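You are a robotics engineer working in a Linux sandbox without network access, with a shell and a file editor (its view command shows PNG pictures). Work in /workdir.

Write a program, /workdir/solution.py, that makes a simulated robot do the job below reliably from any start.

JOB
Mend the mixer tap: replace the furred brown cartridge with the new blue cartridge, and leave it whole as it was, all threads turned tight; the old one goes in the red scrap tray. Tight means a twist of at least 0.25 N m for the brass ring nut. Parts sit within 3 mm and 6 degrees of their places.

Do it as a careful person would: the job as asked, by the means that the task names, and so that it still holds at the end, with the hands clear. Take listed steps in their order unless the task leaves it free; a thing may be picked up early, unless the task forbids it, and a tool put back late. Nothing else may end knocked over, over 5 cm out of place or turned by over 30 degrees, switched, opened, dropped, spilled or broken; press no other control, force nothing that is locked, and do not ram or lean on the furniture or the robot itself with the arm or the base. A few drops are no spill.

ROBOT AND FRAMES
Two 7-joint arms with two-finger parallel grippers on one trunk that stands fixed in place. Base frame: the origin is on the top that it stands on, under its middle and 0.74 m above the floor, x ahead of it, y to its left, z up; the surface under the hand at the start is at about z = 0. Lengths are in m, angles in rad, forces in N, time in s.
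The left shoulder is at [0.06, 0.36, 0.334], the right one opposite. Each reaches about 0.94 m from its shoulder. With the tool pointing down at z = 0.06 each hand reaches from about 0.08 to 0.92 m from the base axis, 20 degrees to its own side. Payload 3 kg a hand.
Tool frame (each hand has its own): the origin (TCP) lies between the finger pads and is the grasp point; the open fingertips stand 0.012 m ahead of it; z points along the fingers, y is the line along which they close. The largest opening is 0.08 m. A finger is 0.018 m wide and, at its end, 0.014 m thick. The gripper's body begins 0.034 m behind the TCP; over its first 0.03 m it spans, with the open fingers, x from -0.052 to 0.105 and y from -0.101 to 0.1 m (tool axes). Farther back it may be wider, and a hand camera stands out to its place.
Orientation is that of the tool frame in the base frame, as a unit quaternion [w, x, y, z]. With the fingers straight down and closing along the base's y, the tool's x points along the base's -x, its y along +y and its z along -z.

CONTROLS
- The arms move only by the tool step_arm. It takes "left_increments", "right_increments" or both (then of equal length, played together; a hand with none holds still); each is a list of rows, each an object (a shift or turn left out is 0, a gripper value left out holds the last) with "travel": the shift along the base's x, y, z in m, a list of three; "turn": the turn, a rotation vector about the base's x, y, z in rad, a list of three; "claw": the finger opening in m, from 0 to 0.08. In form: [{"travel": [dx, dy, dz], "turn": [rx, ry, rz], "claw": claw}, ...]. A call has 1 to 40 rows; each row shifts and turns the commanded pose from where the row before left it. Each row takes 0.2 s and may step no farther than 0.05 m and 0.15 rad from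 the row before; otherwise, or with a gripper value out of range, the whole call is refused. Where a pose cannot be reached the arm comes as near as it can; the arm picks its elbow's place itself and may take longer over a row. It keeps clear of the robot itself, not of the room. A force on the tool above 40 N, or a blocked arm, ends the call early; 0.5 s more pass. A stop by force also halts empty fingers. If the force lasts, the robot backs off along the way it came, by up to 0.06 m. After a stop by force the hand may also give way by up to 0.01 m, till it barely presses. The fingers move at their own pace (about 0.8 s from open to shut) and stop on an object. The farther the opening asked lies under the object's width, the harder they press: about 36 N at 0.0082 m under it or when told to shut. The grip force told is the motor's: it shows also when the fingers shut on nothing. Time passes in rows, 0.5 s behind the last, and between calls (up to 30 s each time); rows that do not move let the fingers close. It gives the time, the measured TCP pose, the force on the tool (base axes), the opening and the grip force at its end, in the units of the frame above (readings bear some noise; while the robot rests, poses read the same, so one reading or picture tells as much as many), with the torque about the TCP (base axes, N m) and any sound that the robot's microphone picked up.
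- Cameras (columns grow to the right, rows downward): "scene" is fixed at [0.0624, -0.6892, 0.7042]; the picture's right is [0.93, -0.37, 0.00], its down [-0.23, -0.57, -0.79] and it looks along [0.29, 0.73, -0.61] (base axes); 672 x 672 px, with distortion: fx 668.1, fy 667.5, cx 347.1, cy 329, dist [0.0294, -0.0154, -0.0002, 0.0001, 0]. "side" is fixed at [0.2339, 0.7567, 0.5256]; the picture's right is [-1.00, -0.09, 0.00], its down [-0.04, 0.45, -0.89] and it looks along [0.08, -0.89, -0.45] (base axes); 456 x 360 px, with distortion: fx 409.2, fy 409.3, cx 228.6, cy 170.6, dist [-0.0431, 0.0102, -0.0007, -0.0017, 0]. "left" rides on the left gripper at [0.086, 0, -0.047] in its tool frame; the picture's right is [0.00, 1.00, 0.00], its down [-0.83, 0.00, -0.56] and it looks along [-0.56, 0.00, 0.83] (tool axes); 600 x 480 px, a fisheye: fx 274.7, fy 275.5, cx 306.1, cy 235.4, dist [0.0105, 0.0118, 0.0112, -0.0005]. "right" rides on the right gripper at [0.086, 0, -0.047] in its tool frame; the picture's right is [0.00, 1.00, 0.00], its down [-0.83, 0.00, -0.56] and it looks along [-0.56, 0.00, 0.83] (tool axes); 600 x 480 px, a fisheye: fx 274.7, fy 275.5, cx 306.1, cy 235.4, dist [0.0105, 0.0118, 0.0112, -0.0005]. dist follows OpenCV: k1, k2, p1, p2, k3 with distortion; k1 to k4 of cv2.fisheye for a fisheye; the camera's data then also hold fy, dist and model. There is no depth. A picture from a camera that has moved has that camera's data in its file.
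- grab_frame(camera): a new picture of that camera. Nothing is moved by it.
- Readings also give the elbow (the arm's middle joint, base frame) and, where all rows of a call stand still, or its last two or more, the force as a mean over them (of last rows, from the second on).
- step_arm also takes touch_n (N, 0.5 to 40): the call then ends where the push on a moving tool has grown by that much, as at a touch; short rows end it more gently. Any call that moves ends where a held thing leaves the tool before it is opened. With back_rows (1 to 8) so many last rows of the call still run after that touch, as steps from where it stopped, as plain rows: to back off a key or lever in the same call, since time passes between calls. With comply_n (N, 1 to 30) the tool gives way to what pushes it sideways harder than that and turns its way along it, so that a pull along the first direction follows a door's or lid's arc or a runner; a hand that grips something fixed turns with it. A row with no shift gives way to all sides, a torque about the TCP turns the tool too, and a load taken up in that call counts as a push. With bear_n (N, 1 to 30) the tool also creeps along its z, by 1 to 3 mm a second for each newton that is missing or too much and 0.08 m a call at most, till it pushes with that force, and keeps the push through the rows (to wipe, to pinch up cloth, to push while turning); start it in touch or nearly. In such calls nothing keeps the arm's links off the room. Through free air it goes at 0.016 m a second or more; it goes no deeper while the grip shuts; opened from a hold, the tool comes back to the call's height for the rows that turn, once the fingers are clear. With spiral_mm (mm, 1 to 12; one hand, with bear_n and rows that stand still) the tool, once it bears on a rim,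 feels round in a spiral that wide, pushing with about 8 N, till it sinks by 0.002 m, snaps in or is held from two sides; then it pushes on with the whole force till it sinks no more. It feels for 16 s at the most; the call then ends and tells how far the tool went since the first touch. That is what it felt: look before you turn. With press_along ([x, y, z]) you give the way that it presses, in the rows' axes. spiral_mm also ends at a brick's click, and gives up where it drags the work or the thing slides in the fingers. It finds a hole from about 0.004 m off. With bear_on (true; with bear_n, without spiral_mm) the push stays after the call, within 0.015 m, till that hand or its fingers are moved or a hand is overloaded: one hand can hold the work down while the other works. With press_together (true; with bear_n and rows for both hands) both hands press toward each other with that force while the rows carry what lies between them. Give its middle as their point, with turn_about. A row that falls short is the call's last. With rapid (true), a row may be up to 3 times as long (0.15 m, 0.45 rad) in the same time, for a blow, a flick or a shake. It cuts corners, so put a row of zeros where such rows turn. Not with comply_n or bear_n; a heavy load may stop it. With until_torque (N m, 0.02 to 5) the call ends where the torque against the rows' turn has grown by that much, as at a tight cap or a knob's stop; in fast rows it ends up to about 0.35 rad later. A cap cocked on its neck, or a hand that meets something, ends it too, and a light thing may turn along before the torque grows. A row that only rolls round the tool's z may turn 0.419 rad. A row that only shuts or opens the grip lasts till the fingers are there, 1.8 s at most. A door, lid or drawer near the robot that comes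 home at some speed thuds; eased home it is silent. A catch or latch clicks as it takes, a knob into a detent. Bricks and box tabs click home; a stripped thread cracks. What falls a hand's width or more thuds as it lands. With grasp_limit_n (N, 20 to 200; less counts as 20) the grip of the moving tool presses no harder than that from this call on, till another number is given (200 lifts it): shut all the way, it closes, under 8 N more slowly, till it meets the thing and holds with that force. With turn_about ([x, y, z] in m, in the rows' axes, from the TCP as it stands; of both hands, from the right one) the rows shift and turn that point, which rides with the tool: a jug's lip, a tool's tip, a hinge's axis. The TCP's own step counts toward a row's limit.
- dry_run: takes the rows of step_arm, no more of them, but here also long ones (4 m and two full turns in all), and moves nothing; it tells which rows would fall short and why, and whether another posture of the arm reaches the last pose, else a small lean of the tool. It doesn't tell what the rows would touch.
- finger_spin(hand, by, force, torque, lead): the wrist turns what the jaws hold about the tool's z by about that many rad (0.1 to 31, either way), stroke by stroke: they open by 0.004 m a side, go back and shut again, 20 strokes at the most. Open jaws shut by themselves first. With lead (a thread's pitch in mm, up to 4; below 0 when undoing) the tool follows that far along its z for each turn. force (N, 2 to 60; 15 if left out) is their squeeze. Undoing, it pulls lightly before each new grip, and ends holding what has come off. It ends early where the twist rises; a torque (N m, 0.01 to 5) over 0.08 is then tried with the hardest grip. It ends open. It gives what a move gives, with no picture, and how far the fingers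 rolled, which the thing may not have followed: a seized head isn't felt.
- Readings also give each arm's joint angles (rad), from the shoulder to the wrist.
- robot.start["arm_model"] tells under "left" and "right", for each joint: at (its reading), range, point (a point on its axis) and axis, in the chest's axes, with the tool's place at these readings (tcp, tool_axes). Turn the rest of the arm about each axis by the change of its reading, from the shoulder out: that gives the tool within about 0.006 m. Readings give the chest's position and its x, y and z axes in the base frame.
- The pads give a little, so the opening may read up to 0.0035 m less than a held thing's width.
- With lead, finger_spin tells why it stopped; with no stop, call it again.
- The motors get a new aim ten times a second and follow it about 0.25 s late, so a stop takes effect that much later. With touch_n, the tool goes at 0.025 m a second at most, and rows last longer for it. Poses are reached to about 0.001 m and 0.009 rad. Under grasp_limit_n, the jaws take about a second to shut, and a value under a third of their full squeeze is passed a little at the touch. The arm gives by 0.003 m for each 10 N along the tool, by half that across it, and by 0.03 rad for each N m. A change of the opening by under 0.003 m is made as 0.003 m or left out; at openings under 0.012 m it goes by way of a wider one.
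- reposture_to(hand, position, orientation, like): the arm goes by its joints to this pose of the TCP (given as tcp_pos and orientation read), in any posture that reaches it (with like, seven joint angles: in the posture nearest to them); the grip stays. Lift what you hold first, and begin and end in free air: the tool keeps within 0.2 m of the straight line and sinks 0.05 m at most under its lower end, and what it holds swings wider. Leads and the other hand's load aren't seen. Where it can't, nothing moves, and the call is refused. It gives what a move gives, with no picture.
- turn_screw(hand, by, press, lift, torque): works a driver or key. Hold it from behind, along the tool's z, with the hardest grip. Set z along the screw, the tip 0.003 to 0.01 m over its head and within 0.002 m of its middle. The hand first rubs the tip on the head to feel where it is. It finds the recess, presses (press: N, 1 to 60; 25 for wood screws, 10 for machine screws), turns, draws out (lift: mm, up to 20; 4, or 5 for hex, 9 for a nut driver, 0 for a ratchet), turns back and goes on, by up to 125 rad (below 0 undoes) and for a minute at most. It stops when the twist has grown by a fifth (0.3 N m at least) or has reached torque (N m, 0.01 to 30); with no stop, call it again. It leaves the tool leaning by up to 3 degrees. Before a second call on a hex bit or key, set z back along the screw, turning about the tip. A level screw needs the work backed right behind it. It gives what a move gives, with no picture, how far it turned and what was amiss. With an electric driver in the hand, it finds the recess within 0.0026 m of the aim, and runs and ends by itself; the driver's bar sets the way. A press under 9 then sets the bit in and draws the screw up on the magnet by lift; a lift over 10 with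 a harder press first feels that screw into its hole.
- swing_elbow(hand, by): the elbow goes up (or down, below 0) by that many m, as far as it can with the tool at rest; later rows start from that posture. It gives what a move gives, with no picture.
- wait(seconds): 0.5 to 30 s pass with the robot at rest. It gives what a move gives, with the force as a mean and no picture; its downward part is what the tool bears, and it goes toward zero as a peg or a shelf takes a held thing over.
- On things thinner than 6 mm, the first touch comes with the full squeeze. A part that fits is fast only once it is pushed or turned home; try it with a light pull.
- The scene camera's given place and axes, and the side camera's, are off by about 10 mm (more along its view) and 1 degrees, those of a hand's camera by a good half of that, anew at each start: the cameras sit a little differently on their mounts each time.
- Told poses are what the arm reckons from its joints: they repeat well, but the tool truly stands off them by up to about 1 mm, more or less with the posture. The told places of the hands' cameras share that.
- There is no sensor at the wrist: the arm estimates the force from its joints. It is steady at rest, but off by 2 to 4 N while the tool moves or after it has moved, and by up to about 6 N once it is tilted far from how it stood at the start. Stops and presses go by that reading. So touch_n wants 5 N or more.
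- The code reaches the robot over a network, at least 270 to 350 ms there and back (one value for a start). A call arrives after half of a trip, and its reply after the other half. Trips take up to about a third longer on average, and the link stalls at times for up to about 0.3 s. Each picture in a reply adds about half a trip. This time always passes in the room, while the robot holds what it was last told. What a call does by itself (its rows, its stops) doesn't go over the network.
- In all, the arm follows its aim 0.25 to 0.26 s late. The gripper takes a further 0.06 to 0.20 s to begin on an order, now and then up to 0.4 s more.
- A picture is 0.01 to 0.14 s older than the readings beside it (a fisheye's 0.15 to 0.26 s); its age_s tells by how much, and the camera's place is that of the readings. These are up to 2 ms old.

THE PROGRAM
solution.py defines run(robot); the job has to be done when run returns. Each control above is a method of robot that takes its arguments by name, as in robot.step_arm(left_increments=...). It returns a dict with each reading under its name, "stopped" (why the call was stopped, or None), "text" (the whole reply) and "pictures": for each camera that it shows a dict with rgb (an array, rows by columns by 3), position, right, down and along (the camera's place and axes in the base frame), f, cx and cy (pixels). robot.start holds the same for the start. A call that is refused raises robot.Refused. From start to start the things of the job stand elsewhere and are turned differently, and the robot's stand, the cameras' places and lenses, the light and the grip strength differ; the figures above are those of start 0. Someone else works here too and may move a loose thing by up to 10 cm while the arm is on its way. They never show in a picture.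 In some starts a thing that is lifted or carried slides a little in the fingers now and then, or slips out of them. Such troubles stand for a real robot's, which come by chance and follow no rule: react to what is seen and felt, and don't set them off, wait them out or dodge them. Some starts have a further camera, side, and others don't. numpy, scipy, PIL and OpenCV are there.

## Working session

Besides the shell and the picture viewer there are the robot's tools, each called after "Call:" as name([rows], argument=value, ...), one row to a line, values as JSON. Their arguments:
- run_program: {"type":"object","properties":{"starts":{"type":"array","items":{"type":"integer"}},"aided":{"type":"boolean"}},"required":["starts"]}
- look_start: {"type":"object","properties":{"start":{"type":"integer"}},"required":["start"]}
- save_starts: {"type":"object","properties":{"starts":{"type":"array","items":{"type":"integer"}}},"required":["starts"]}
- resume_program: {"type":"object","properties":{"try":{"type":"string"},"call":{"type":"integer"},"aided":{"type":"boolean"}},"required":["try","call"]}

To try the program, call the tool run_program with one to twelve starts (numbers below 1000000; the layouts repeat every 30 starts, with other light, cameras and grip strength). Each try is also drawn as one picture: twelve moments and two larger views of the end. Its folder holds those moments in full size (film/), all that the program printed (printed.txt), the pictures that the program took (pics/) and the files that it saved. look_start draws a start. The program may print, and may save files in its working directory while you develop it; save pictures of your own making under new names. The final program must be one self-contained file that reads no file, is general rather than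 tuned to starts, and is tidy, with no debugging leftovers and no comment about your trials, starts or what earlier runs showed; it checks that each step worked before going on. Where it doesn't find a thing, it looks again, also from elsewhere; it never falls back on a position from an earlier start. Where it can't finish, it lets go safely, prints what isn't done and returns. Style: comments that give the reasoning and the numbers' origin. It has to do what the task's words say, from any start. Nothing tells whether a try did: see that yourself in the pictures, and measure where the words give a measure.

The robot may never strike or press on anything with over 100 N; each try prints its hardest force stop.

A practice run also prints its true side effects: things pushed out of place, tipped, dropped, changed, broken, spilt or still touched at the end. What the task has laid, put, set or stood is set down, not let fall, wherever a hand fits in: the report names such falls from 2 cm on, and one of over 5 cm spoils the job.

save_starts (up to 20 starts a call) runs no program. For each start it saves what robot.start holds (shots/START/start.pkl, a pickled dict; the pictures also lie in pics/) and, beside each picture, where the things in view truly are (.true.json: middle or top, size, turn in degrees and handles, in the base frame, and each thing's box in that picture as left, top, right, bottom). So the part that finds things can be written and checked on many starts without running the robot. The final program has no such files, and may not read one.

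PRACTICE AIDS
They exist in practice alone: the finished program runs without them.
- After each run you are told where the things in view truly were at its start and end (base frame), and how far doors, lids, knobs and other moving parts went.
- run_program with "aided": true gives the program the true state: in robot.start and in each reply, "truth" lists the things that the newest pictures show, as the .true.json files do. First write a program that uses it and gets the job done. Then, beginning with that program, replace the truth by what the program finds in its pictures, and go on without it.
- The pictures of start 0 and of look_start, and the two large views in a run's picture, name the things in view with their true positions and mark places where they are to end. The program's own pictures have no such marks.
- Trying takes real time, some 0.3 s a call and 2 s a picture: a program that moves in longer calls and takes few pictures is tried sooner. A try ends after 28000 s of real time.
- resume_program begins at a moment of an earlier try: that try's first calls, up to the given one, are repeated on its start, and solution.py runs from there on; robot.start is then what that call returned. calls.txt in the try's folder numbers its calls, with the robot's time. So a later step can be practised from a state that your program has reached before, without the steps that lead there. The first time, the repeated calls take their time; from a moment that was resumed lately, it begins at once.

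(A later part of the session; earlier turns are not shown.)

Call:
run_program(starts=[30,35,43,44,45,47,48,49], aided=true)

```text
start 30: the program ran to its end; ended at 677 s after 372 calls; force stops 0; side effects: none; picture: runs/025_start30/film.png
truly, at the start (base frame, m): spare mixer tap middle [0.251, -0.028, 0.069], turned -116.0 degrees; blue cartridge middle [0.246, 0.225, 0.039], turned -90.0 degrees; chrome dome middle [0.275, 0.021, 0.143], turned -116.0 degrees; chrome lever middle [0.258, -0.013, 0.18], turned -116.0 degrees; tap scrap top [0.246, -0.278, 0.004], turned -70.0 degrees; mixer tap leaflet middle [0.512, 0.168, 0.133], turned -84.0 degrees
truly, at the end (base frame, m): spare mixer tap middle [0.251, -0.028, 0.069], turned -116.0 degrees; blue cartridge middle [0.246, 0.225, 0.039], turned -90.0 degrees; brass ring nut middle [0.275, 0.021, 0.142], turned -116.0 degrees; chrome dome middle [0.622, 0.015, 0.031], turned -90.0 degrees; chrome lever middle [0.358, -0.213, 0.008], turned 143.0 degrees; furred brown cartridge middle [0.273, 0.022, 0.147], turned -116.0 degrees; tap scrap top [0.246, -0.278, 0.004], turned -70.0 degrees; mixer tap leaflet middle [0.512, 0.168, 0.133], turned -84.0 degrees; folded teal t-shirt middle [0.083, 0.771, 0.03], turned -89.0 degrees; folded teal t-shirt middle [0.089, 0.776, 0.01], turned -91.0 degrees
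DROP dome [ 0.39 -0.35  0.16] -> ([0.39, -0.361, 0.151], 3)
Setback: injected.
Setback: the dome is out of reach.
Setback: the dome is out of reach.
Setback: the dome is out of reach.
Setback: the dome is out of reach.
Setback: the dome is out of reach.
Setback: the dome is out of reach.
Setback: the dome is out of reach.
Giving up: trying again has not helped. Not done: take off the dome; unscrew the ring nut; put the old cartridge in the red tray; fit the new cartridge; screw the ring nut tight; fit the dome; fit the lever; see that the old cartridge is still in the tray.

start 35: the program ran to its end; ended at 1826 s after 836 calls; force stops 0; side effects: tap old was dropped, not set down; picture: runs/025_start35/film.png
truly, at the start (base frame, m): spare mixer tap middle [0.279, 0.046, 0.069], turned -107.0 degrees; blue cartridge middle [0.246, 0.275, 0.039], turned -90.0 degrees; chrome dome middle [0.295, 0.098, 0.143], turned -107.0 degrees; chrome lever middle [0.284, 0.062, 0.18], turned -107.0 degrees; tap scrap top [0.317, -0.225, 0.004], turned -116.0 degrees; mixer tap leaflet middle [0.517, 0.247, 0.133], turned -93.0 degrees; red scrap tray middle [0.317, -0.225, 0.013], turned -116.0 degrees
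truly, at the end (base frame, m): spare mixer tap middle [0.279, 0.046, 0.069], turned -107.0 degrees; blue cartridge middle [0.246, 0.275, 0.039], turned -90.0 degrees; brass ring nut middle [0.38, -0.381, 0.014], turned -107.0 degrees; chrome dome middle [0.45, -0.301, 0.023], turned -108.0 degrees; chrome lever middle [0.489, -0.151, 0.008], turned -1.0 degrees; furred brown cartridge middle [0.405, 0.035, 0.017], turned -173.0 degrees; tap scrap top [0.317, -0.225, 0.004], turned -116.0 degrees; white spares tray middle [0.248, 0.275, 0.007], turned -90.0 degrees; mixer tap leaflet middle [0.517, 0.247, 0.133], turned -93.0 degrees; folded teal t-shirt middle [0.083, 0.821, 0.03], turned -89.0 degrees; folded teal t-shirt middle [0.089, 0.826, 0.01], turned -91.0 degrees; wooden linen tray middle [0.408, 0.865, 0.015], turned -90.0 degrees
DROP lever [ 0.42 -0.11  0.25] -> ([0.352, -0.12, 0.012], 179)
Setback: injected.
DROP dome [ 0.4  -0.17  0.25] -> ([0.436, 0.009, 0.023], 180)
Setback: injected.
Setback: the dome does not stand up.
DROP old cartridge [ 0.31 -0.04  0.28] -> ([0.405, 0.035, 0.017], 91)
Setback: injected.
Giving up: the old cartridge was not found. Not done: put the old cartridge in the red tray; fit the new cartridge; screw the ring nut tight; fit the dome; fit the lever; see that the old cartridge is still in the tray.

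start 43: the program ran to its end; ended at 1752 s after 638 calls; force stops 0; side effects: none; picture: runs/025_start43/film.png
truly, at the start (base frame, m): spare mixer tap middle [0.333, 0.005, 0.069], turned -137.0 degrees; blue cartridge middle [0.346, 0.275, 0.039], turned -90.0 degrees; chrome dome middle [0.373, 0.042, 0.143], turned -137.0 degrees; chrome lever middle [0.345, 0.017, 0.18], turned -137.0 degrees; tap scrap top [0.343, -0.238, 0.004], turned -86.0 degrees; mixer tap leaflet middle [0.608, 0.241, 0.133], turned -88.0 degrees; white spares tray middle [0.348, 0.275, 0.007], turned -90.0 degrees
truly, at the end (base frame, m): spare mixer tap middle [0.333, 0.005, 0.069], turned -137.0 degrees; blue cartridge middle [0.346, 0.275, 0.039], turned -90.0 degrees; chrome dome middle [0.373, 0.042, 0.143], turned -137.0 degrees; chrome lever middle [0.345, 0.016, 0.181], turned -136.0 degrees; furred brown cartridge middle [0.372, 0.044, 0.147], turned -137.0 degrees; tap scrap top [0.342, -0.238, 0.004], turned -86.0 degrees; red scrap tray middle [0.342, -0.238, 0.013], turned -86.0 degrees; folded teal t-shirt middle [0.183, 0.821, 0.03], turned -89.0 degrees; folded teal t-shirt middle [0.189, 0.826, 0.01], turned -91.0 degrees
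DROP lever [ 0.39 -0.    0.25] -> ([0.345, 0.016, 0.181], 0)
Setback: injected.
Setback: the lever is no longer where it was.
Setback: the lever is no longer where it was.
Setback: the fingers met something at the lever.
Setback: the lever is no longer where it was.
Setback: the lever is no longer where it was.
Setback: the lever is no longer where it was.
Setback: the fingers met something at the lever.
Giving up: trying again has not helped. Not done: take off the lever; take off the dome; unscrew the ring nut; put the old cartridge in the red tray; fit the new cartridge; screw the ring nut tight; fit the dome; fit the lever; see that the old cartridge is still in the tray.

start 44: the program ran to its end; ended at 1169 s after 620 calls; force stops 0; side effects: tap old was dropped, not set down; picture: runs/025_start44/film.png
truly, at the start (base frame, m): spare mixer tap middle [0.232, 0.066, 0.069], turned -100.0 degrees; blue cartridge middle [0.296, 0.275, 0.039], turned -90.0 degrees; chrome dome middle [0.242, 0.12, 0.143], turned -100.0 degrees; chrome lever middle [0.235, 0.083, 0.18], turned -100.0 degrees; tap scrap top [0.302, -0.202, 0.004], turned -83.0 degrees; mixer tap leaflet middle [0.556, 0.226, 0.133], turned -97.0 degrees
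truly, at the end (base frame, m): spare mixer tap middle [0.232, 0.066, 0.069], turned -100.0 degrees; blue cartridge middle [0.24, 0.121, 0.147], turned -100.0 degrees; chrome dome middle [0.242, 0.12, 0.143], turned 171.0 degrees; chrome lever middle [0.235, 0.083, 0.18], turned -100.0 degrees; furred brown cartridge middle [0.303, -0.205, 0.039], turned 34.0 degrees; tap scrap top [0.302, -0.202, 0.004], turned -84.0 degrees; red scrap tray middle [0.302, -0.202, 0.013], turned -84.0 degrees; folded teal t-shirt middle [0.133, 0.821, 0.03], turned -89.0 degrees; folded teal t-shirt middle [0.139, 0.826, 0.01], turned -91.0 degrees
DROP lever [ 0.45 -0.17  0.23] -> ([0.404, -0.128, 0.008], 11)
Setback: injected.
DROP dome [ 0.4  -0.19  0.25] -> ([0.376, -0.008, 0.023], 180)
Setback: injected.
DROP old cartridge [ 0.3  -0.2   0.15] -> ([0.299, -0.207, 0.039], 0)
Setback: injected.
The tap is mended.

start 45: the program ran to its end; ended at 720 s after 306 calls; force stops 0; side effects: none; picture: runs/025_start45/film.png
truly, at the start (base frame, m): spare mixer tap middle [0.319, -0.11, 0.069], turned -123.0 degrees; blue cartridge middle [0.296, 0.125, 0.039], turned -90.0 degrees; chrome dome middle [0.349, -0.064, 0.143], turned -123.0 degrees; chrome lever middle [0.328, -0.096, 0.18], turned -123.0 degrees; tap scrap top [0.31, -0.406, 0.004], turned -92.0 degrees; mixer tap leaflet middle [0.58, 0.058, 0.133], turned -89.0 degrees; red scrap tray middle [0.31, -0.406, 0.013], turned -92.0 degrees; white spares tray middle [0.298, 0.125, 0.007], turned -90.0 degrees
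truly, at the end (base frame, m): spare mixer tap middle [0.319, -0.11, 0.069], turned -123.0 degrees; blue cartridge middle [0.296, 0.125, 0.039], turned -90.0 degrees; brass ring nut middle [0.55, -0.3, 0.014], turned 4.0 degrees; chrome dome middle [0.471, -0.459, 0.023], turned -120.0 degrees; chrome lever middle [0.414, -0.329, 0.008], turned 147.0 degrees; furred brown cartridge middle [0.348, -0.051, 0.163], turned -126.0 degrees; tap scrap top [0.31, -0.406, 0.004], turned -92.0 degrees; red scrap tray middle [0.31, -0.406, 0.013], turned -92.0 degrees
DROP ring nut [ 0.45 -0.19  0.34] -> ([0.437, -0.169, 0.014], 0)
Setback: injected.
DROP old cartridge [ 0.35 -0.06  0.25] -> ([0.348, -0.051, 0.163], 25)
Setback: injected.
Giving up: the old cartridge was not found. Not done: put the old cartridge in the red tray; fit the new cartridge; screw the ring nut tight; fit the dome; fit the lever; see that the old cartridge is still in the tray.

start 47: the program ran to its end; ended at 722 s after 273 calls; force stops 0; side effects: none; picture: runs/025_start47/film.png
truly, at the start (base frame, m): spare mixer tap middle [0.272, -0.124, 0.069], turned -16.0 degrees; blue cartridge middle [0.296, 0.125, 0.039], turned -90.0 degrees; chrome dome middle [0.22, -0.11, 0.143], turned -16.0 degrees; chrome lever middle [0.256, -0.12, 0.18], turned -16.0 degrees; tap scrap top [0.349, -0.411, 0.004], turned -117.0 degrees; mixer tap leaflet middle [0.551, 0.093, 0.133], turned -84.0 degrees; red scrap tray middle [0.349, -0.411, 0.013], turned -117.0 degrees
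truly, at the end (base frame, m): spare mixer tap middle [0.272, -0.124, 0.069], turned -16.0 degrees; blue cartridge middle [0.296, 0.125, 0.039], turned -90.0 degrees; brass ring nut middle [0.22, -0.11, 0.142], turned -16.0 degrees; chrome dome middle [0.22, -0.11, 0.143], turned -16.0 degrees; chrome lever middle [0.319, -0.265, 0.008], turned -44.0 degrees; furred brown cartridge middle [0.219, -0.111, 0.147], turned -16.0 degrees; tap scrap top [0.349, -0.411, 0.004], turned -117.0 degrees; red scrap tray middle [0.349, -0.411, 0.013], turned -117.0 degrees
DROP lever [ 0.35 -0.21  0.25] -> ([0.319, -0.265, 0.008], 11)
Setback: injected.
Setback: the fingers met something at the lever.
Setback: the fingers met something at the lever.
Setback: the fingers met something at the lever.
Setback: the fingers met something at the lever.
Setback: the fingers met something at the lever.
Setback: the fingers met something at the lever.
Setback: the fingers met something at the lever.
Giving up: trying again has not helped. Not done: take off the lever; take off the dome; unscrew the ring nut; put the old cartridge in the red tray; fit the new cartridge; screw the ring nut tight; fit the dome; fit the lever; see that the old cartridge is still in the tray.

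start 48: the program ran to its end; ended at 814 s after 302 calls; force stops 0; side effects: none; picture: runs/025_start48/film.png
truly, at the start (base frame, m): spare mixer tap middle [0.26, -0.02, 0.069], turned -63.0 degrees; blue cartridge middle [0.246, 0.225, 0.039], turned -90.0 degrees; chrome dome middle [0.235, 0.028, 0.143], turned -63.0 degrees; chrome lever middle [0.252, -0.006, 0.18], turned -63.0 degrees; tap scrap top [0.264, -0.307, 0.004], turned -76.0 degrees; mixer tap leaflet middle [0.531, 0.218, 0.133], turned -89.0 degrees
truly, at the end (base frame, m): spare mixer tap middle [0.26, -0.02, 0.069], turned -63.0 degrees; blue cartridge middle [0.246, 0.225, 0.039], turned -90.0 degrees; brass ring nut middle [0.235, 0.028, 0.142], turned -63.0 degrees; chrome dome middle [0.235, 0.028, 0.143], turned -63.0 degrees; chrome lever middle [0.342, -0.018, 0.044], turned 81.0 degrees; furred brown cartridge middle [0.233, 0.027, 0.147], turned -63.0 degrees; tap scrap top [0.264, -0.307, 0.004], turned -76.0 degrees; mixer tap leaflet middle [0.531, 0.218, 0.133], turned -89.0 degrees; folded teal t-shirt middle [0.083, 0.771, 0.03], turned -89.0 degrees; white spares tray middle [0.248, 0.225, 0.007], turned -90.0 degrees; folded teal t-shirt middle [0.089, 0.776, 0.01], turned -91.0 degrees
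DROP lever [ 0.34 -0.08  0.25] -> ([0.342, -0.018, 0.044], 90)
Setback: injected.
Setback: the lever is out of reach.
Setback: the lever is out of reach.
Setback: the lever is out of reach.
Setback: the lever is out of reach.
Setback: the lever is out of reach.
Setback: the lever is out of reach.
Setback: the lever is out of reach.
Giving up: trying again has not helped. Not done: take off the lever; take off the dome; unscrew the ring nut; put the old cartridge in the red tray; fit the new cartridge; screw the ring nut tight; fit the dome; fit the lever; see that the old cartridge is still in the tray.

start 49: the program ran to its end; ended at 3865 s after 1504 calls; force stops 0; side effects: none; picture: runs/025_start49/film.png
truly, at the start (base frame, m): spare mixer tap middle [0.259, 0.052, 0.069], turned -118.0 degrees; blue cartridge middle [0.296, 0.275, 0.039], turned -90.0 degrees; chrome dome middle [0.284, 0.101, 0.143], turned -118.0 degrees; chrome lever middle [0.266, 0.067, 0.18], turned -118.0 degrees; tap scrap top [0.308, -0.231, 0.004], turned -74.0 degrees; mixer tap leaflet middle [0.539, 0.187, 0.133], turned -95.0 degrees
truly, at the end (base frame, m): spare mixer tap middle [0.259, 0.052, 0.069], turned -118.0 degrees; blue cartridge middle [0.296, 0.275, 0.039], turned -90.0 degrees; brass ring nut middle [0.284, 0.101, 0.142], turned -118.0 degrees; chrome dome middle [0.284, 0.101, 0.143], turned -118.0 degrees; chrome lever middle [0.471, -0.182, 0.013], turned 90.0 degrees; furred brown cartridge middle [0.283, 0.101, 0.147], turned -118.0 degrees; tap scrap top [0.308, -0.231, 0.004], turned -74.0 degrees; red scrap tray middle [0.308, -0.231, 0.013], turned -74.0 degrees; folded teal t-shirt middle [0.133, 0.821,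 0.03], turned -89.0 degrees; folded teal t-shirt middle [0.139, 0.826, 0.01], turned -91.0 degrees; mixer tap leaflet middle [0.539, 0.187, 0.133], turned -95.0 degrees
DROP lever [ 0.42 -0.16  0.25] -> ([0.341, -0.126, 0.012], 179)
Setback: injected.
Setback: the lever does not stand up.
Setback: the fingers met something at the lever.
Setback: the lever does not stand up.
Setback: the lever does not stand up.
Setback: the lever does not stand up.
Setback: the lever does not stand up.
Setback: the lever does not stand up.
Giving up: trying again has not helped. Not done: take off the lever; take off the dome; unscrew the ring nut; put the old cartridge in the red tray; fit the new cartridge; screw the ring nut tight; fit the dome; fit the lever; see that the old cartridge is still in the tray.
```

```bash
cd /workdir/runs; grep '^#' 025_start49/log.txt | grep -v candidates | sed -n 4,34p | cut -c1-150; echo; grep '^#' 025_start43/log.txt | sed -n 6,24p | cut -c1-150 | sed 's/np.float64//g'; ls 025_start49 | sed -n 14,45p | tr '\n' ' '
```

```text
# placing 0.16 lean 0
# DROP lever
# TROUBLE injected
# examine lever 4 0.43 at [ 0.34  -0.126  0.011] tilt 179 ERR [-0.5 -0.4 -1.1] dyaw 0.0 truetilt 179
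# grasp 8.7 skew 161
# see lever 0.46 at [ 0.34  -0.126  0.011] tilt 179 ERR [-0.9 -0.2 -1.1] dyaw -0.6 truetilt 179
# placing 5.33 lean 131
# held lever 0.34 at [ 0.496 -0.2    0.053] tilt 134 ERR [ 2.6 -1.5  0.3] dyaw -0.3 truetilt 131
# see lever 0.23 at [ 0.494 -0.2    0.018] tilt 131 ERR [-5.2  6.3  5.5] dyaw 1.4 truetilt 179
# examine lever 4 0.43 at [ 0.499 -0.206  0.011] tilt 178 ERR [ 0.4  0.3 -1. ] dyaw -0.1 truetilt 179
# grasp 7.43 skew 139
# see lever 0.47 at [ 0.499 -0.205  0.011] tilt 178 ERR [ 0.5  1.1 -1. ] dyaw 0.7 truetilt 179
# placing 4.34 lean 113
# held lever 0.39 at [ 0.499 -0.204  0.054] tilt 106 ERR [ 4.1 -2.7  0.1] dyaw 2.4 truetilt 114
# see lever 0.23 at [ 0.492 -0.197  0.018] tilt 113 ERR [-4.9  8.2  5.9] dyaw 5.9 truetilt 179
# examine lever 4 0.43 at [ 0.497 -0.206  0.011] tilt 179 ERR [ 0.  -0.6 -0.6] dyaw 0.1 truetilt 179
# grasp 6.96 skew 129
# see lever 0.47 at [ 0.498 -0.205  0.011] tilt 179 ERR [ 0.8 -0.1 -0.6] dyaw 0.8 truetilt 179
# placing 3.89 lean 104
# held lever 0.37 at [ 0.499 -0.204  0.053] tilt 100 ERR [ 3.5 -2.   0.3] dyaw 0.9 truetilt 104
# see lever 0.29 at [ 0.487 -0.191  0.017] tilt 104 ERR [-3.6  5.1  4.1] dyaw 5.6 truetilt 90
# examine lever 4 0.36 at [ 0.491 -0.196  0.012] tilt 88 ERR [-0.2 -0.5 -1.1] dyaw -0.7 truetilt 90
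# grasp 3.46 skew 63
# see lever 0.3 at [ 0.492 -0.195  0.012] tilt 88 ERR [ 0.6  0.6 -1.1] dyaw -0.9 truetilt 90
# placing 3.04 lean 91
# held lever 0.27 at [ 0.473 -0.182  0.047] tilt 92 ERR [ 0.3  1.  -1.4] dyaw 0.3 truetilt 94
# see lever 0.36 at [ 0.472 -0.181  0.011] tilt 91 ERR [-0.8  0.5 -1.8] dyaw 0.1 truetilt 90
# examine lever 4 0.34 at [ 0.473 -0.182  0.011] tilt 87 ERR [ 0.2  0.3 -1.9] dyaw -0.2 truetilt 90
# grasp 3.26 skew 62
# see lever 0.32 at [ 0.473 -0.181  0.011] tilt 87 ERR [ 0.2  0.8 -1.9] dyaw -0.2 truetilt 90
# placing 3.02 lean 90

# placing 0.05 lean 0
# DROP lever
# TROUBLE injected
# candidates lever [((0.28), array([0.423, 0.126, 0.004])), ((0.34), array([0.522, 0.039, 0.014])), ((0.18), array([0.46
# candidates lever [((0.14), array([0.517, 0.047, 0.015])), ((0.23), array([0.55 , 0.023, 0.007])), ((0.22), array([0.55
# examine lever 2 0.23 at [0.55  0.023 0.007] tilt 104 ERR [ 205.3    7.3 -173.9] dyaw 116.5 truetilt 0
# candidates lever [((0.08), array([0.406, 0.097, 0.04 ])), ((0.11), array([0.405, 0.092, 0.042])), ((0.07), array([0.42
# examine lever 4 0.11 at [0.405 0.092 0.042] tilt 95 ERR [  59.6   75.6 -139.1] dyaw -90.1 truetilt 0
# candidates lever [((0.19), array([ 0.437, -0.012,  0.005])), ((0.35), array([ 0.289, -0.237,  0.009])), ((0.34), array
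# candidates lever [((0.16), array([ 0.285, -0.231,  0.01 ])), ((0.23), array([ 0.287, -0.245,  0.014])), ((0.23), array
# examine lever 3 0.23 at [ 0.287 -0.245  0.014] tilt 93 ERR [ -57.5 -261.  -167.4] dyaw 48.6 truetilt 0
# candidates lever [((0.29), array([ 0.413, -0.022,  0.038])), ((0.25), array([ 0.422, -0.026,  0.013])), ((0.24), array
# candidates lever [((0.17), array([ 0.438, -0.013,  0.002])), ((0.26), array([ 0.435, -0.014,  0.004])), ((0.24), array
# examine lever 3 0.26 at [ 0.435 -0.014  0.004] tilt 95 ERR [  90.2  -30.3 -176.7] dyaw 176.5 truetilt 0
# candidates lever [((0.13), array([ 0.428, -0.023,  0.007])), ((0.15), array([ 0.411, -0.038,  0.011])), ((0.16), array
# examine lever 4 0.18 at [ 0.435 -0.017  0.008] tilt 178 ERR [  89.8  -33.2 -172.8] dyaw 176.9 truetilt 0
# candidates lever [((0.23), array([ 0.395, -0.057,  0.007])), ((0.32), array([ 0.435, -0.016,  0.009])), ((0.31), array
# candidates lever [((0.13), array([ 0.437, -0.013,  0.007])), ((0.16), array([ 0.435, -0.014,  0.011])), ((0.15), array
# examine lever 4 0.18 at [ 0.437 -0.013  0.009] tilt 176 ERR [  91.8  -29.1 -172.4] dyaw 175.1 truetilt 0
013_pull_off-hover_over_tap_lever.pkl 014_search-look_over_lever.pkl 015_examine-look_round_lever.pkl 016_examine-look_round_lever.pkl 017_examine-look_round_lever.pkl 018_examine-look_round_lever.pkl 019_fetch-pick_up_lever.pkl 020_park-set_down_lever.pkl 021_park-set_down_lever.pkl 022_search-look_over_lever.pkl 023_examine-look_round_lever.pkl 024_examine-look_round_lever.pkl 025_examine-look_round_lever.pkl 026_examine-look_round_lever.pkl 027_fetch-pick_up_lever.pkl 028_park-set_down_lever.pkl 029_park-set_down_lever.pkl 030_search-look_over_lever.pkl 031_examine-look_round_lever.pkl 032_examine-look_round_lever.pkl 033_examine-look_round_lever.pkl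 034_examine-look_round_lever.pkl 035_fetch-pick_up_lever.pkl 036_park-set_down_lever.pkl 037_park-set_down_lever.pkl 038_search-look_over_lever.pkl 039_examine-look_round_lever.pkl 040_examine-look_round_lever.pkl 041_examine-look_round_lever.pkl 042_examine-look_round_lever.pkl 043_fetch-pick_up_lever.pkl 044_park-set_down_lever.pkl 
```

```bash
cd /workdir/dev; ls -la . src; wc -l src/*.py; cat build.sh; cat ed.py
```

```text
.:
total 176
drwxr-xr-x 3 agent agent  4096 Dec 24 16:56 .
drwxr-xr-x 7 agent agent  4096 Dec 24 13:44 ..
-rwxr-xr-x 1 agent agent   137 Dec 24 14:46 build.sh
-rw-r--r-- 1 agent agent  3142 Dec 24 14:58 bundle.py
-rw-r--r-- 1 agent agent   906 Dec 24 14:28 d1.py
-rw-r--r-- 1 agent agent  3174 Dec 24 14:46 d2.py
-rw-r--r-- 1 agent agent  4112 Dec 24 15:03 d3.py
-rw-r--r-- 1 agent agent  1223 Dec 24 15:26 d4.py
-rw-r--r-- 1 agent agent     0 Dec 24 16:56 d5.py
-rw-r--r-- 1 agent agent  1360 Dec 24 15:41 d6.py
-rw-r--r-- 1 agent agent  1179 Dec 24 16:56 d7.py
-rw-r--r-- 1 agent agent  1118 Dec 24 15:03 dbase.py
-rw-r--r-- 1 agent agent  2695 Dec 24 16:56 devhook.py
-rw-r--r-- 1 agent agent   728 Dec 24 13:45 e1.py
-rw-r--r-- 1 agent agent  1127 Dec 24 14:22 e10.py
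-rw-r--r-- 1 agent agent  1234 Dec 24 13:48 e2.py
-rw-r--r-- 1 agent agent   955 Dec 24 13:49 e3.py
-rw-r--r-- 1 agent agent   503 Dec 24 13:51 e4.py
-rw-r--r-- 1 agent agent  1700 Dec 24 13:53 e5.py
-rw-r--r-- 1 agent agent  1581 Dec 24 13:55 e6.py
-rw-r--r-- 1 agent agent  4389 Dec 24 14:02 e7.py
-rw-r--r-- 1 agent agent  3159 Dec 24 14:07 e8.py
-rw-r--r-- 1 agent agent  2315 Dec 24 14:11 e9.py
-rw-r--r-- 1 agent agent   237 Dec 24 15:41 ed.py
-rw-r--r-- 1 agent agent   176 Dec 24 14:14 fix1.npy
-rw-r--r-- 1 agent agent  3134 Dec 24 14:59 h.py
-rw-r--r-- 1 agent agent   865 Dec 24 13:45 mont.py
-rw-r--r-- 1 agent agent   176 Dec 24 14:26 mount1.npy
-rw-r--r-- 1 agent agent  2784 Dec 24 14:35 mounts16.pkl
-rw-r--r-- 1 agent agent 16297 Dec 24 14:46 old_p7_job.py
drwxr-xr-x 2 agent agent  4096 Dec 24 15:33 src
-rw-r--r-- 1 agent agent  1130 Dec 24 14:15 t1.py
-rw-r--r-- 1 agent agent   678 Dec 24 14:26 t2.py
-rw-r--r-- 1 agent agent   359 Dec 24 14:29 t3.py
-rw-r--r-- 1 agent agent  1598 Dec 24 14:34 t4.py
-rw-r--r-- 1 agent agent   800 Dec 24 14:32 t5.py
-rw-r--r-- 1 agent agent   417 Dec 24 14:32 t6.py
-rw-r--r-- 1 agent agent  4818 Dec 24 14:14 v0.py
-rw-r--r-- 1 agent agent  3887 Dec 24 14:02 xlib.py

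src:
total 104
drwxr-xr-x 2 agent agent  4096 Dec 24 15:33 .
drwxr-xr-x 3 agent agent  4096 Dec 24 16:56 ..
-rw-r--r-- 1 agent agent  1512 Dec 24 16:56 p1_geometry.py
-rw-r--r-- 1 agent agent  7895 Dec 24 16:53 p2_shapes.py
-rw-r--r-- 1 agent agent  9938 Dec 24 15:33 p3_view.py
-rw-r--r-- 1 agent agent 10688 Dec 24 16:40 p4_survey.py
-rw-r--r-- 1 agent agent  5821 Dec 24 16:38 p5_find.py
-rw-r--r-- 1 agent agent  8926 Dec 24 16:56 p6_arm.py
-rw-r--r-- 1 agent agent 14271 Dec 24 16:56 p7_scout.py
-rw-r--r-- 1 agent agent 23574 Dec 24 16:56 p8_job.py
   66 src/p1_geometry.py
  135 src/p2_shapes.py
  197 src/p3_view.py
  191 src/p4_survey.py
  112 src/p5_find.py
  182 src/p6_arm.py
  258 src/p7_scout.py
  477 src/p8_job.py
 1618 total
#!/bin/sh
cd /workdir/dev; cat src/p*.py devhook.py $1 > ../solution.py; python -c "import ast;ast.parse(open('../solution.py').read())"
def sub(f, a, b, n=1):
    f = __import__('glob').glob('/workdir/dev/src/' + f + '*')[0]
    s = open(f).read(); assert s.count(a) >= 1, (f, a)
    assert n == 0 or s.count(a) == 1, ('many', f, a)
    open(f, 'w').write(s.replace(a, b))
```

```bash
cd /workdir/dev; cat src/p1*.py src/p2*.py src/p3*.py
```

```text
import contextlib

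import cv2
import numpy as np
from scipy.optimize import least_squares
from scipy.spatial.transform import Rotation

MM = 0.001
DEG = np.pi / 180
UP = np.array([0.0, 0.0, 1.0])


# --------------------------------------------------------------------------------------------
# Frames. A pose is a 4 x 4 matrix; lengths are in m and angles in rad unless MM or DEG says so.
# --------------------------------------------------------------------------------------------

def frame(place=(0, 0, 0), turn=(0, 0, 0)):
    pose = np.eye(4)
    pose[:3, :3] = Rotation.from_rotvec(turn).as_matrix()
    pose[:3, 3] = place
    return pose


def upright(x, y, z=0.0, yaw=0.0):
    return frame((x, y, z), (0, 0, yaw))


def carry(pose, points):
    return points @ pose[:3, :3].T + pose[:3, 3]


def inverse(pose):
    return np.linalg.inv(pose)


def shifted(pose, shift):
    return frame(shift) @ pose


def turned(pose, turn, about):
    """The pose after a turn (base axes) about a point."""
    return frame(about, turn) @ frame(-about) @ pose


def heading(vector):
    return float(np.arctan2(vector[1], vector[0]))


def toward(angle):
    return np.array([np.cos(angle), np.sin(angle), 0.0])


def wrap(angle):
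    return (angle + np.pi) % (2 * np.pi) - np.pi


def apart(a, b):
    """Distance of two points as seen from above."""
    return float(np.hypot(a[0] - b[0], a[1] - b[1]))


def grid(xs, ys, z):
    x, y = np.meshgrid(xs, ys)
    return np.stack([x, y, np.full_like(x, z)], -1)


# --------------------------------------------------------------------------------------------
# Shapes. Each has its origin at the foot of its axis and x toward its arm, lug or spout.
# --------------------------------------------------------------------------------------------

class Shape:
    """A turned body with boxes on it, and the edges that it shows. Given in mm.

    profile: (radius, height) from the foot up; bore: the same for the hollow inside it.
    rings: (radius, height) of its circular edges. boxes: (x from, x to, half width, z from, z to).
    lines: further edges, as pairs of points. step: the spacing of the points on the edges.
    """

    def __init__(self, profile=(), bore=(), rings=(), boxes=(), lines=(), step=2.5):
        self.profile = np.array(profile, float).reshape(-1, 2) * MM
        self.bore = np.array(bore, float).reshape(-1, 2) * MM
        self.boxes = np.array(boxes, float).reshape(-1, 5) * MM
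        self.step = step * MM
        lines = [np.array(line, float) * MM for line in lines]
        for x0, x1, half, z0, z1 in self.boxes:
            corners = np.array([(x, y, z) for x in (x0, x1) for y in (-half, half) for z in (z0, z1)])
            lines += [corners[[i, i | bit]] for i in range(8) for bit in (1, 2, 4) if not i & bit]
        self.fixed = [self.along(*line) for line in lines]
        for radius, z in np.array(rings, float).reshape(-1, 2) * MM:
            a = np.linspace(0, 2 * np.pi, int(2 * np.pi * radius / self.step), endpoint=False)
            self.fixed.append(np.column_stack([radius * np.cos(a), radius * np.sin(a), z + 0 * a,
                                               -np.sin(a), np.cos(a), 0 * a]))

    def along(self, a, b):
        """Rows of (point, direction) along a straight edge."""
        length = np.linalg.norm(b - a)
        count = max(1, round(length / self.step))
        shares = (np.arange(count)[:, None] + 0.5) / count
        return np.hstack([a + shares * (b - a), np.tile((b - a) / length, (count, 1))])

    def contains(self, points, margin=0.0):
        x, y, z = np.moveaxis(points, -1, 0)
        inside = np.zeros(x.shape, bool)
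        if len(self.profile):
            radii, heights = self.profile.T
            inside |= ((z > heights[0] - margin) & (z < heights[-1] + margin)
                       & (np.hypot(x, y) < np.interp(z, heights, radii) + margin))
        for x0, x1, half, z0, z1 in self.boxes:
            inside |= ((x > x0 - margin) & (x < x1 + margin) & (abs(y) < half + margin)
                       & (z > z0 - margin) & (z < z1 + margin))
        return inside

    def hides(self, points, eye):
        """Which points this shape hides from the eye: each ray is walked for 15 cm."""
        rays = eye - points
        rays /= np.linalg.norm(rays, axis=1, keepdims=True)
        walk = points[:, None] + np.geomspace(1 * MM, 0.15, 26)[:, None] * rays[:, None]
        solid = self.contains(walk, -0.3 * MM)
        if len(self.bore):
            radii, heights = self.bore.T
            solid &= np.hypot(walk[..., 0], walk[..., 1]) > np.interp(walk[..., 2], heights, radii + 0.3 * MM)
        return solid.any(1)

    def edges(self, eye):
        """Points and directions of the edges seen from the eye, outlines of round walls included."""
        rows = list(self.fixed)
        for (r0, z0), (r1, z1) in zip(self.profile, self.profile[1:]):
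            graze = (r0 + (r1 - r0) * (eye[2] - z0) / max(z1 - z0, 1e-9)) / np.hypot(*eye[:2])
            if z1 - z0 > 5 * MM and abs(graze) < 1:
                for side in (-1, 1):
                    out = toward(heading(eye) + side * np.arccos(graze))
                    rows.append(self.along(r0 * out + z0 * UP, r1 * out + z1 * UP))
        rows = np.vstack(rows)
        rows = rows[~self.hides(rows[:, :3], eye)]
        return rows[:, :3], rows[:, 3:]


class Slab(Shape):
    """The granite plate. Only its outline against the wood is a usable edge."""

    def edges(self, eye):
        x0, x1, half, _, top = self.boxes[0]
        corners = np.array([(x0, -half, 0), (x1, -half, 0), (x1, half, 0), (x0, half, 0)])
        rows = []
        for a, b in zip(corners, np.roll(corners, -1, 0)):
            lift = top * UP * (np.cross(b - a, eye - a)[2] > 0)  # from outside, the foot's edge shows
            rows.append(self.along(a + lift, b + lift)[2:-2])
        rows = np.vstack(rows)
        return rows[:, :3], rows[:, 3:]


def circle(x, y, z, radius):
    corners = [(x, y, z) + radius * toward(angle) for angle in np.linspace(0, 2 * np.pi, 7)]
    return list(zip(corners, corners[1:]))


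class Part:
    """A loose part; heights are in mm, on its axis.

    width: across the fingers. grips: the TCP's height when it is taken standing and lying.
    seat: its foot's height above the table when fitted. mouth: that where it begins to engage.
    rests: its poses on a level top, as (turn in degrees, height of its origin); upright first.
    key: the way its x points when fitted, from the spout's; None if it is round.
    """

    def __init__(self, name, shape, width, grips, seat, mouth, rests, key=None):
        self.name, self.shape, self.key = name, shape, key
        self.width, self.grip, self.low_grip, self.seat, self.mouth = np.array([width, *grips, seat, mouth]) * MM
        self.rests = [frame(height * MM * UP, np.array(turn) * DEG) for turn, height in rests]
        self.opening = min(self.width + 0.022, 0.08)
        self.points = np.vstack(shape.fixed)[:, :3]
        self.middle = (self.points.min(0) + self.points.max(0)) / 2


# All sizes were measured on this make of tap, by fitting these shapes to close views of it.
SLAB_TOP = 0.032
SLAB = Slab(boxes=[(-65, 150, 80, 0, 32)], step=4)
BODY = Shape(profile=[(27, 32), (27, 120), (22.5, 120.1), (22.5, 138)], boxes=[(0, 176, 14, 70, 128)])
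WHOLE_TAP = Shape(profile=[(30, 32), (30, 195)], boxes=[(0, 176, 14, 32, 128), (0, 92, 8, 128, 192)])

# The lever's arm has rounded edges, which show as double lines, and a red and a blue dot.
LEVER = Part('lever', Shape(profile=[(15.8, 0), (15.8, 22), (13.5, 24)], bore=[(5, 14), (-1, 14.1)],
                            rings=[(15.8, 0), (15.8, 22), (13.5, 24)], boxes=[(14, 92, 7.5, 16, 20.5)],
                            lines=[[(15, y, 22), (90, y, 22)] for y in (-5.6, 5.6)] + [[(90, -5.6, 22), (90, 5.6, 22)]]
                            + circle(26, 3, 22.4, 2.2) + circle(26, -3, 22.4, 2.2)),
             width=32, grips=(17, 1), seat=168, mouth=182, key=0.0,
             rests=[((0, 11, 0), 3), ((90, 4.2, -4.2), 16), ((-90, 4.2, 4.2), 16), ((180, 0, -2.4), 24)])
DOME = Part('dome', Shape(profile=[(28.5, 0), (28.3, 37.5), (19.9, 46)], bore=[(26.5, 37), (13, 44)],
                          rings=[(28.5, 0), (26.5, 0), (28, 37.5), (19.9, 46), (13, 46)]),
            width=56, grips=(32, 24), seat=120, mouth=156, rests=[((0, 0, 0), 0), ((0, 90, 0), 28), ((0, 180, 0), 46)])
NUT = Part('ring nut', Shape(profile=[(25.1, 0), (25.1, 27), (24.2, 28)], bore=[(22, 24), (12.1, 24.1)],
                             rings=[(25.1, 0), (22, 0), (25.1, 27), (24.2, 28), (12.1, 28)]),
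           width=50, grips=(23, 16), seat=128, mouth=152, rests=[((0, 0, 0), 0), ((0, 90, 0), 25), ((0, 180, 0), 28)])
# Body with a white band, collar, square stem, and the lug that has to enter the tap's slot.
CARTRIDGE = Shape(profile=[(17.7, 1.5), (17.7, 39.3), (11.6, 40), (11.6, 50)],
                  rings=[(17.7, 1.5), (17.9, 7.2), (17.9, 10.8), (17.7, 39.3), (11.6, 40), (10.6, 50)],
                  boxes=[(-4.8, 4.8, 4.8, 50, 69.5), (16.9, 20.9, 2.6, 8.7, 22.2)])
LUG = Shape(boxes=[(17.9, 20.9, 2.6, 13, 22.2)], step=1)  # what shows of it above the band
OLD, NEW = (Part(name, CARTRIDGE, width=34, grips=(42, 35), seat=112, mouth=138, key=-90 * DEG,
                 rests=[((0, 0, 0), 0), ((0, -90, 0), 17)]) for name in ('old cartridge', 'new cartridge'))

# --------------------------------------------------------------------------------------------
# Pictures of a hand's camera
# --------------------------------------------------------------------------------------------

# The camera's nominal pose in the tool frame, as the robot's description gives it.
CAMERA = np.array([[0, -0.8265, -0.5630, 0.0858],
                   [1, 0, 0, 0],
                   [0, -0.5630, 0.8265, -0.0473],
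                   [0, 0, 0, 1]])
# Brightness and two colour differences; colour counts double, as shadows hardly change it.
OPPONENT = np.array([[0.58, 0.58, 0.58], [1.41, 0, -1.41], [-0.82, 1.63, -0.82]], np.float32)


def blur(image, sigma):
    return cv2.GaussianBlur(image, (0, 0), sigma)


def sample(image, pixels):
    """The image's values at an array of (column, row); zero outside it."""
    pixels = pixels.astype(np.float32)
    flat = pixels.reshape(-1, pixels.shape[-2], 2)
    values = cv2.remap(image, flat[..., 0], flat[..., 1], cv2.INTER_LINEAR)
    return values.reshape(pixels.shape[:-1] + image.shape[2:])


def tints(rgb):
    """Red over green and green over blue, as logarithms: they don't depend on the brightness."""
    logs = np.log(rgb + 4)
    return logs[..., :2] - logs[..., 1:]


class View:
    """One picture with its camera's pose. mount is the arm's own, shared correction of CAMERA."""

    def __init__(self, picture, tcp, opening, mount):
        self.rgb = picture['rgb'].astype(np.float32)
        self.focal = np.array([picture['f'], picture['fy']])
        self.centre = np.array([picture['cx'], picture['cy']])
        self.dist = np.array(picture['dist'], float)
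        self.mount = mount
        axes = np.column_stack([picture['right'], picture['down'], picture['along']])
        self.tool = frame(tcp, Rotation.from_matrix(axes @ CAMERA[:3, :3].T).as_rotvec())
        self.clear = self.clear_of_hand(opening)
        # Contrast relative to the brightness around, so that edges in shadow count alike.
        self.contrast = blur(self.rgb, 0.7) @ OPPONENT.T / (blur(self.rgb.mean(2), 10) + 25)[..., None]
        self.ridges = self.edge_field()
        self.tints = tints(blur(self.rgb, 1))

    def camera(self, mount=None):
        mount = self.mount if mount is None else mount
        return self.tool @ CAMERA @ frame(mount[:3], mount[3:])

    def eye(self):
        return self.camera()[:3, 3]

    def bend(self, angle):
        square, k = angle * angle, self.dist
        return 1 + square * (k[0] + square * (k[1] + square * (k[2] + square * k[3])))

    def pixels(self, points):
        seen = carry(inverse(self.camera()), points)
        off_axis = np.hypot(seen[..., 0], seen[..., 1]) + 1e-12
        angle = np.minimum(np.arctan2(off_axis, seen[..., 2]), 1.6)
        return seen[..., :2] * (angle * self.bend(angle) / off_axis)[..., None] * self.focal + self.centre

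    def rays(self, pixels):
        """Unit rays in the camera's frame."""
        flat = (pixels - self.centre) / self.focal
        bent = np.hypot(flat[..., 0], flat[..., 1])[..., None] + 1e-12
        angle = bent
        for _ in range(10):
            angle = bent / self.bend(angle)
        return np.concatenate([np.sin(angle) * flat / bent, np.cos(angle)], -1)

    def meet(self, rays, z, mount=None):
        """Where camera rays meet the level plane at height z."""
        camera = self.camera(mount)
        rays = rays @ camera[:3, :3].T
        return camera[:3, 3] + rays * (z - camera[2, 3]) / rays[..., 2:]

    def clear_of_hand(self, opening):
        """1 where the picture shows the room: inside the lens's circle, off the palm and fingers."""
        rows, columns = self.rgb.shape[:2]
        rays = self.rays(grid(np.arange(columns * 1.0), np.arange(rows * 1.0), 0)[..., :2])
        in_tool = rays @ CAMERA[:3, :3].T
        # The lens shows 63 degrees round its axis; the palm begins 73 degrees from the fingers' way.
        clear = (rays[..., 2] > np.cos(63 * DEG)) & (-in_tool[..., 0] < np.tan(73 * DEG) * in_tool[..., 2])
        clear = clear.astype(np.float32)
        for side in (-1, 1):
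            for y0, y1, z0, z1 in ((2, 18, -12, 15), (8, 26, -22, 0), (14, 34, -34, -14)):  # tip to root
                corners = np.array([(x, side * (opening / 2 / MM + y), z)
                                    for x in (-12, 12) for y in (y0, y1) for z in (z0, z1)]) * MM
                outline = cv2.convexHull(self.pixels(carry(self.tool, corners)).astype(np.int32))
                cv2.fillConvexPoly(clear, outline, 0)
        return clear

    def edge_field(self):
        """Per pixel (cos, sin) of twice the edge normal's angle, as long as the edge is distinct."""
        dx = cv2.Sobel(self.contrast, -1, 1, 0, scale=0.125)
        dy = cv2.Sobel(self.contrast, -1, 0, 1, scale=0.125)
        field = np.dstack([(dx * dx - dy * dy).sum(2), (2 * dx * dy).sum(2)])
        field /= ((dx * dx + dy * dy).sum(2) + 0.04 ** 2)[..., None]
        # Taking off the wider mean removes the wood's grain and soft shadows, and keeps thin edges.
        return (blur(field, 0.8) - 0.7 * blur(field, 5)) * self.clear[..., None]

    def outline(self, shape, pose, behind=()):
        """The shape's visible edges: points in the base frame, their pixels and pixel normals.

        behind lists (shape, pose) of things that may stand in the way.
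        """
        eye = self.eye()
        points, ways = shape.edges(carry(inverse(pose), eye))
        points, ways = carry(pose, points), ways @ pose[:3, :3].T
        for other, where in behind:
            back = inverse(where)
            shown = ~other.hides(carry(back, points), carry(back, eye))
            points, ways = points[shown], ways[shown]
        pixels = self.pixels(points)
        tangents = self.pixels(points + 0.1 * MM * ways) - pixels
        normals = tangents[:, ::-1] * (1, -1) / (np.linalg.norm(tangents, axis=1, keepdims=True) + 1e-12)
        return points, pixels, normals

    def agreement(self, pixels, normals):
        """How well the picture's edges run as the normals say, point by point (1 at best)."""
        twice = np.stack([normals[:, 0] ** 2 - normals[:, 1] ** 2, 2 * normals[:, 0] * normals[:, 1]], -1)
        return (sample(self.ridges, pixels) * twice).sum(-1)


def refine(views, shape, pose, freedom, axes=None, reach=5.0, behind=(), channels=None):
    """Moves a pose till the shape's edges lie on those of the pictures.

    freedom: how far it may be off, as three shifts and three turns in the axes given (the base's
    if none), about its own origin. reach: how far to look for edges, in pixels.
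    Returns the pose and the mean agreement of its edges.
    """
    axes = np.eye(3) if axes is None else axes
    freedom = np.array(freedom, float)
    moved = np.zeros(6)
    for width in (reach, reach / 2, 1.5, 1.5):
        offsets = np.arange(-2 * width, 2 * width + 0.1, 0.5)
        slopes, strengths = [], []
        for view in views:
            points, pixels, normals = view.outline(shape, pose, behind)
            shown = sample(view.clear, pixels) > 0.99 if len(points) else []
            if not np.any(shown):
                continue
            points, pixels, normals = points[shown], pixels[shown], normals[shown]
            motions = list(axes.T) + [np.cross(axis, points - pose[:3, 3]) for axis in axes.T]
            slopes.append(np.column_stack([((view.pixels(points + 1e-5 * motion) - pixels) * normals).sum(1)
                                           for motion in motions]) * freedom / 1e-5)
            across = pixels[:, None] + offsets[:, None] * normals[:, None]
            image = view.contrast if channels is None else channels(view)
            # The step across the edge, averaged along it: texture cancels, a true edge doesn't.
            step = sum(sign * sample(image, across + (0.5 * sign * normals + k * normals[:, ::-1] * (1, -1))[:, None])
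                       for sign in (-1, 1) for k in (-2, -1, 0, 1, 2)) / 5
            step = (step.reshape(len(points), len(offsets), -1) ** 2).sum(2)
            strengths.append((step / (step.max(1, keepdims=True) + 0.03 ** 2)) ** 2)
        if not slopes:
            return pose, 0.0
        slopes, strengths = np.vstack(slopes), np.vstack(strengths)
        change = np.zeros(6)
        for spread in np.geomspace(width, max(width / 2, 0.9), 8):
            pull = strengths * np.exp(-0.5 * ((offsets - (slopes @ change)[:, None]) / spread) ** 2)
            total = pull.sum(1) + 1e-9
            trust = total / (total + 1.0) / spread ** 2
            change = np.linalg.solve((slopes.T * trust) @ slopes + np.eye(6),
                                     (slopes.T * trust) @ (pull @ offsets / total) - moved)
        moved += change
        change *= freedom
        place = pose[:3, 3] + axes @ change[:3]
        pose = frame(turn=axes @ change[3:]) @ pose
        pose[:3, 3] = place
    return pose, rate(views, shape, pose, behind)


def rate(views, shape, pose, behind=()):
    """Mean agreement of the shape's edges at this pose; hidden ones count as half a miss."""
    total, count = 0.0, 1e-9
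    for view in views:
        _, pixels, normals = view.outline(shape, pose, behind)
        if len(pixels):
            total += view.agreement(pixels, normals).sum()
            count += 0.5 * sample(view.clear, pixels).sum()
        count += 0.5 * len(view.outline(shape, pose)[0])
    return total / count


def scan(view, shape, pose, shifts, behind=()):
    """The agreement with the picture for the pose moved by each of these small shifts."""
    points, pixels, normals = view.outline(shape, pose, behind)
    if len(points) < 30:
        return np.zeros(len(shifts))
    slopes = np.stack([view.pixels(points + MM * axis) - pixels for axis in np.eye(3)]) / MM
    moved = pixels + (shifts @ slopes.reshape(3, -1)).reshape(len(shifts), -1, 2)
    return view.agreement(moved, normals).sum(1) / (len(points) + 30)
```

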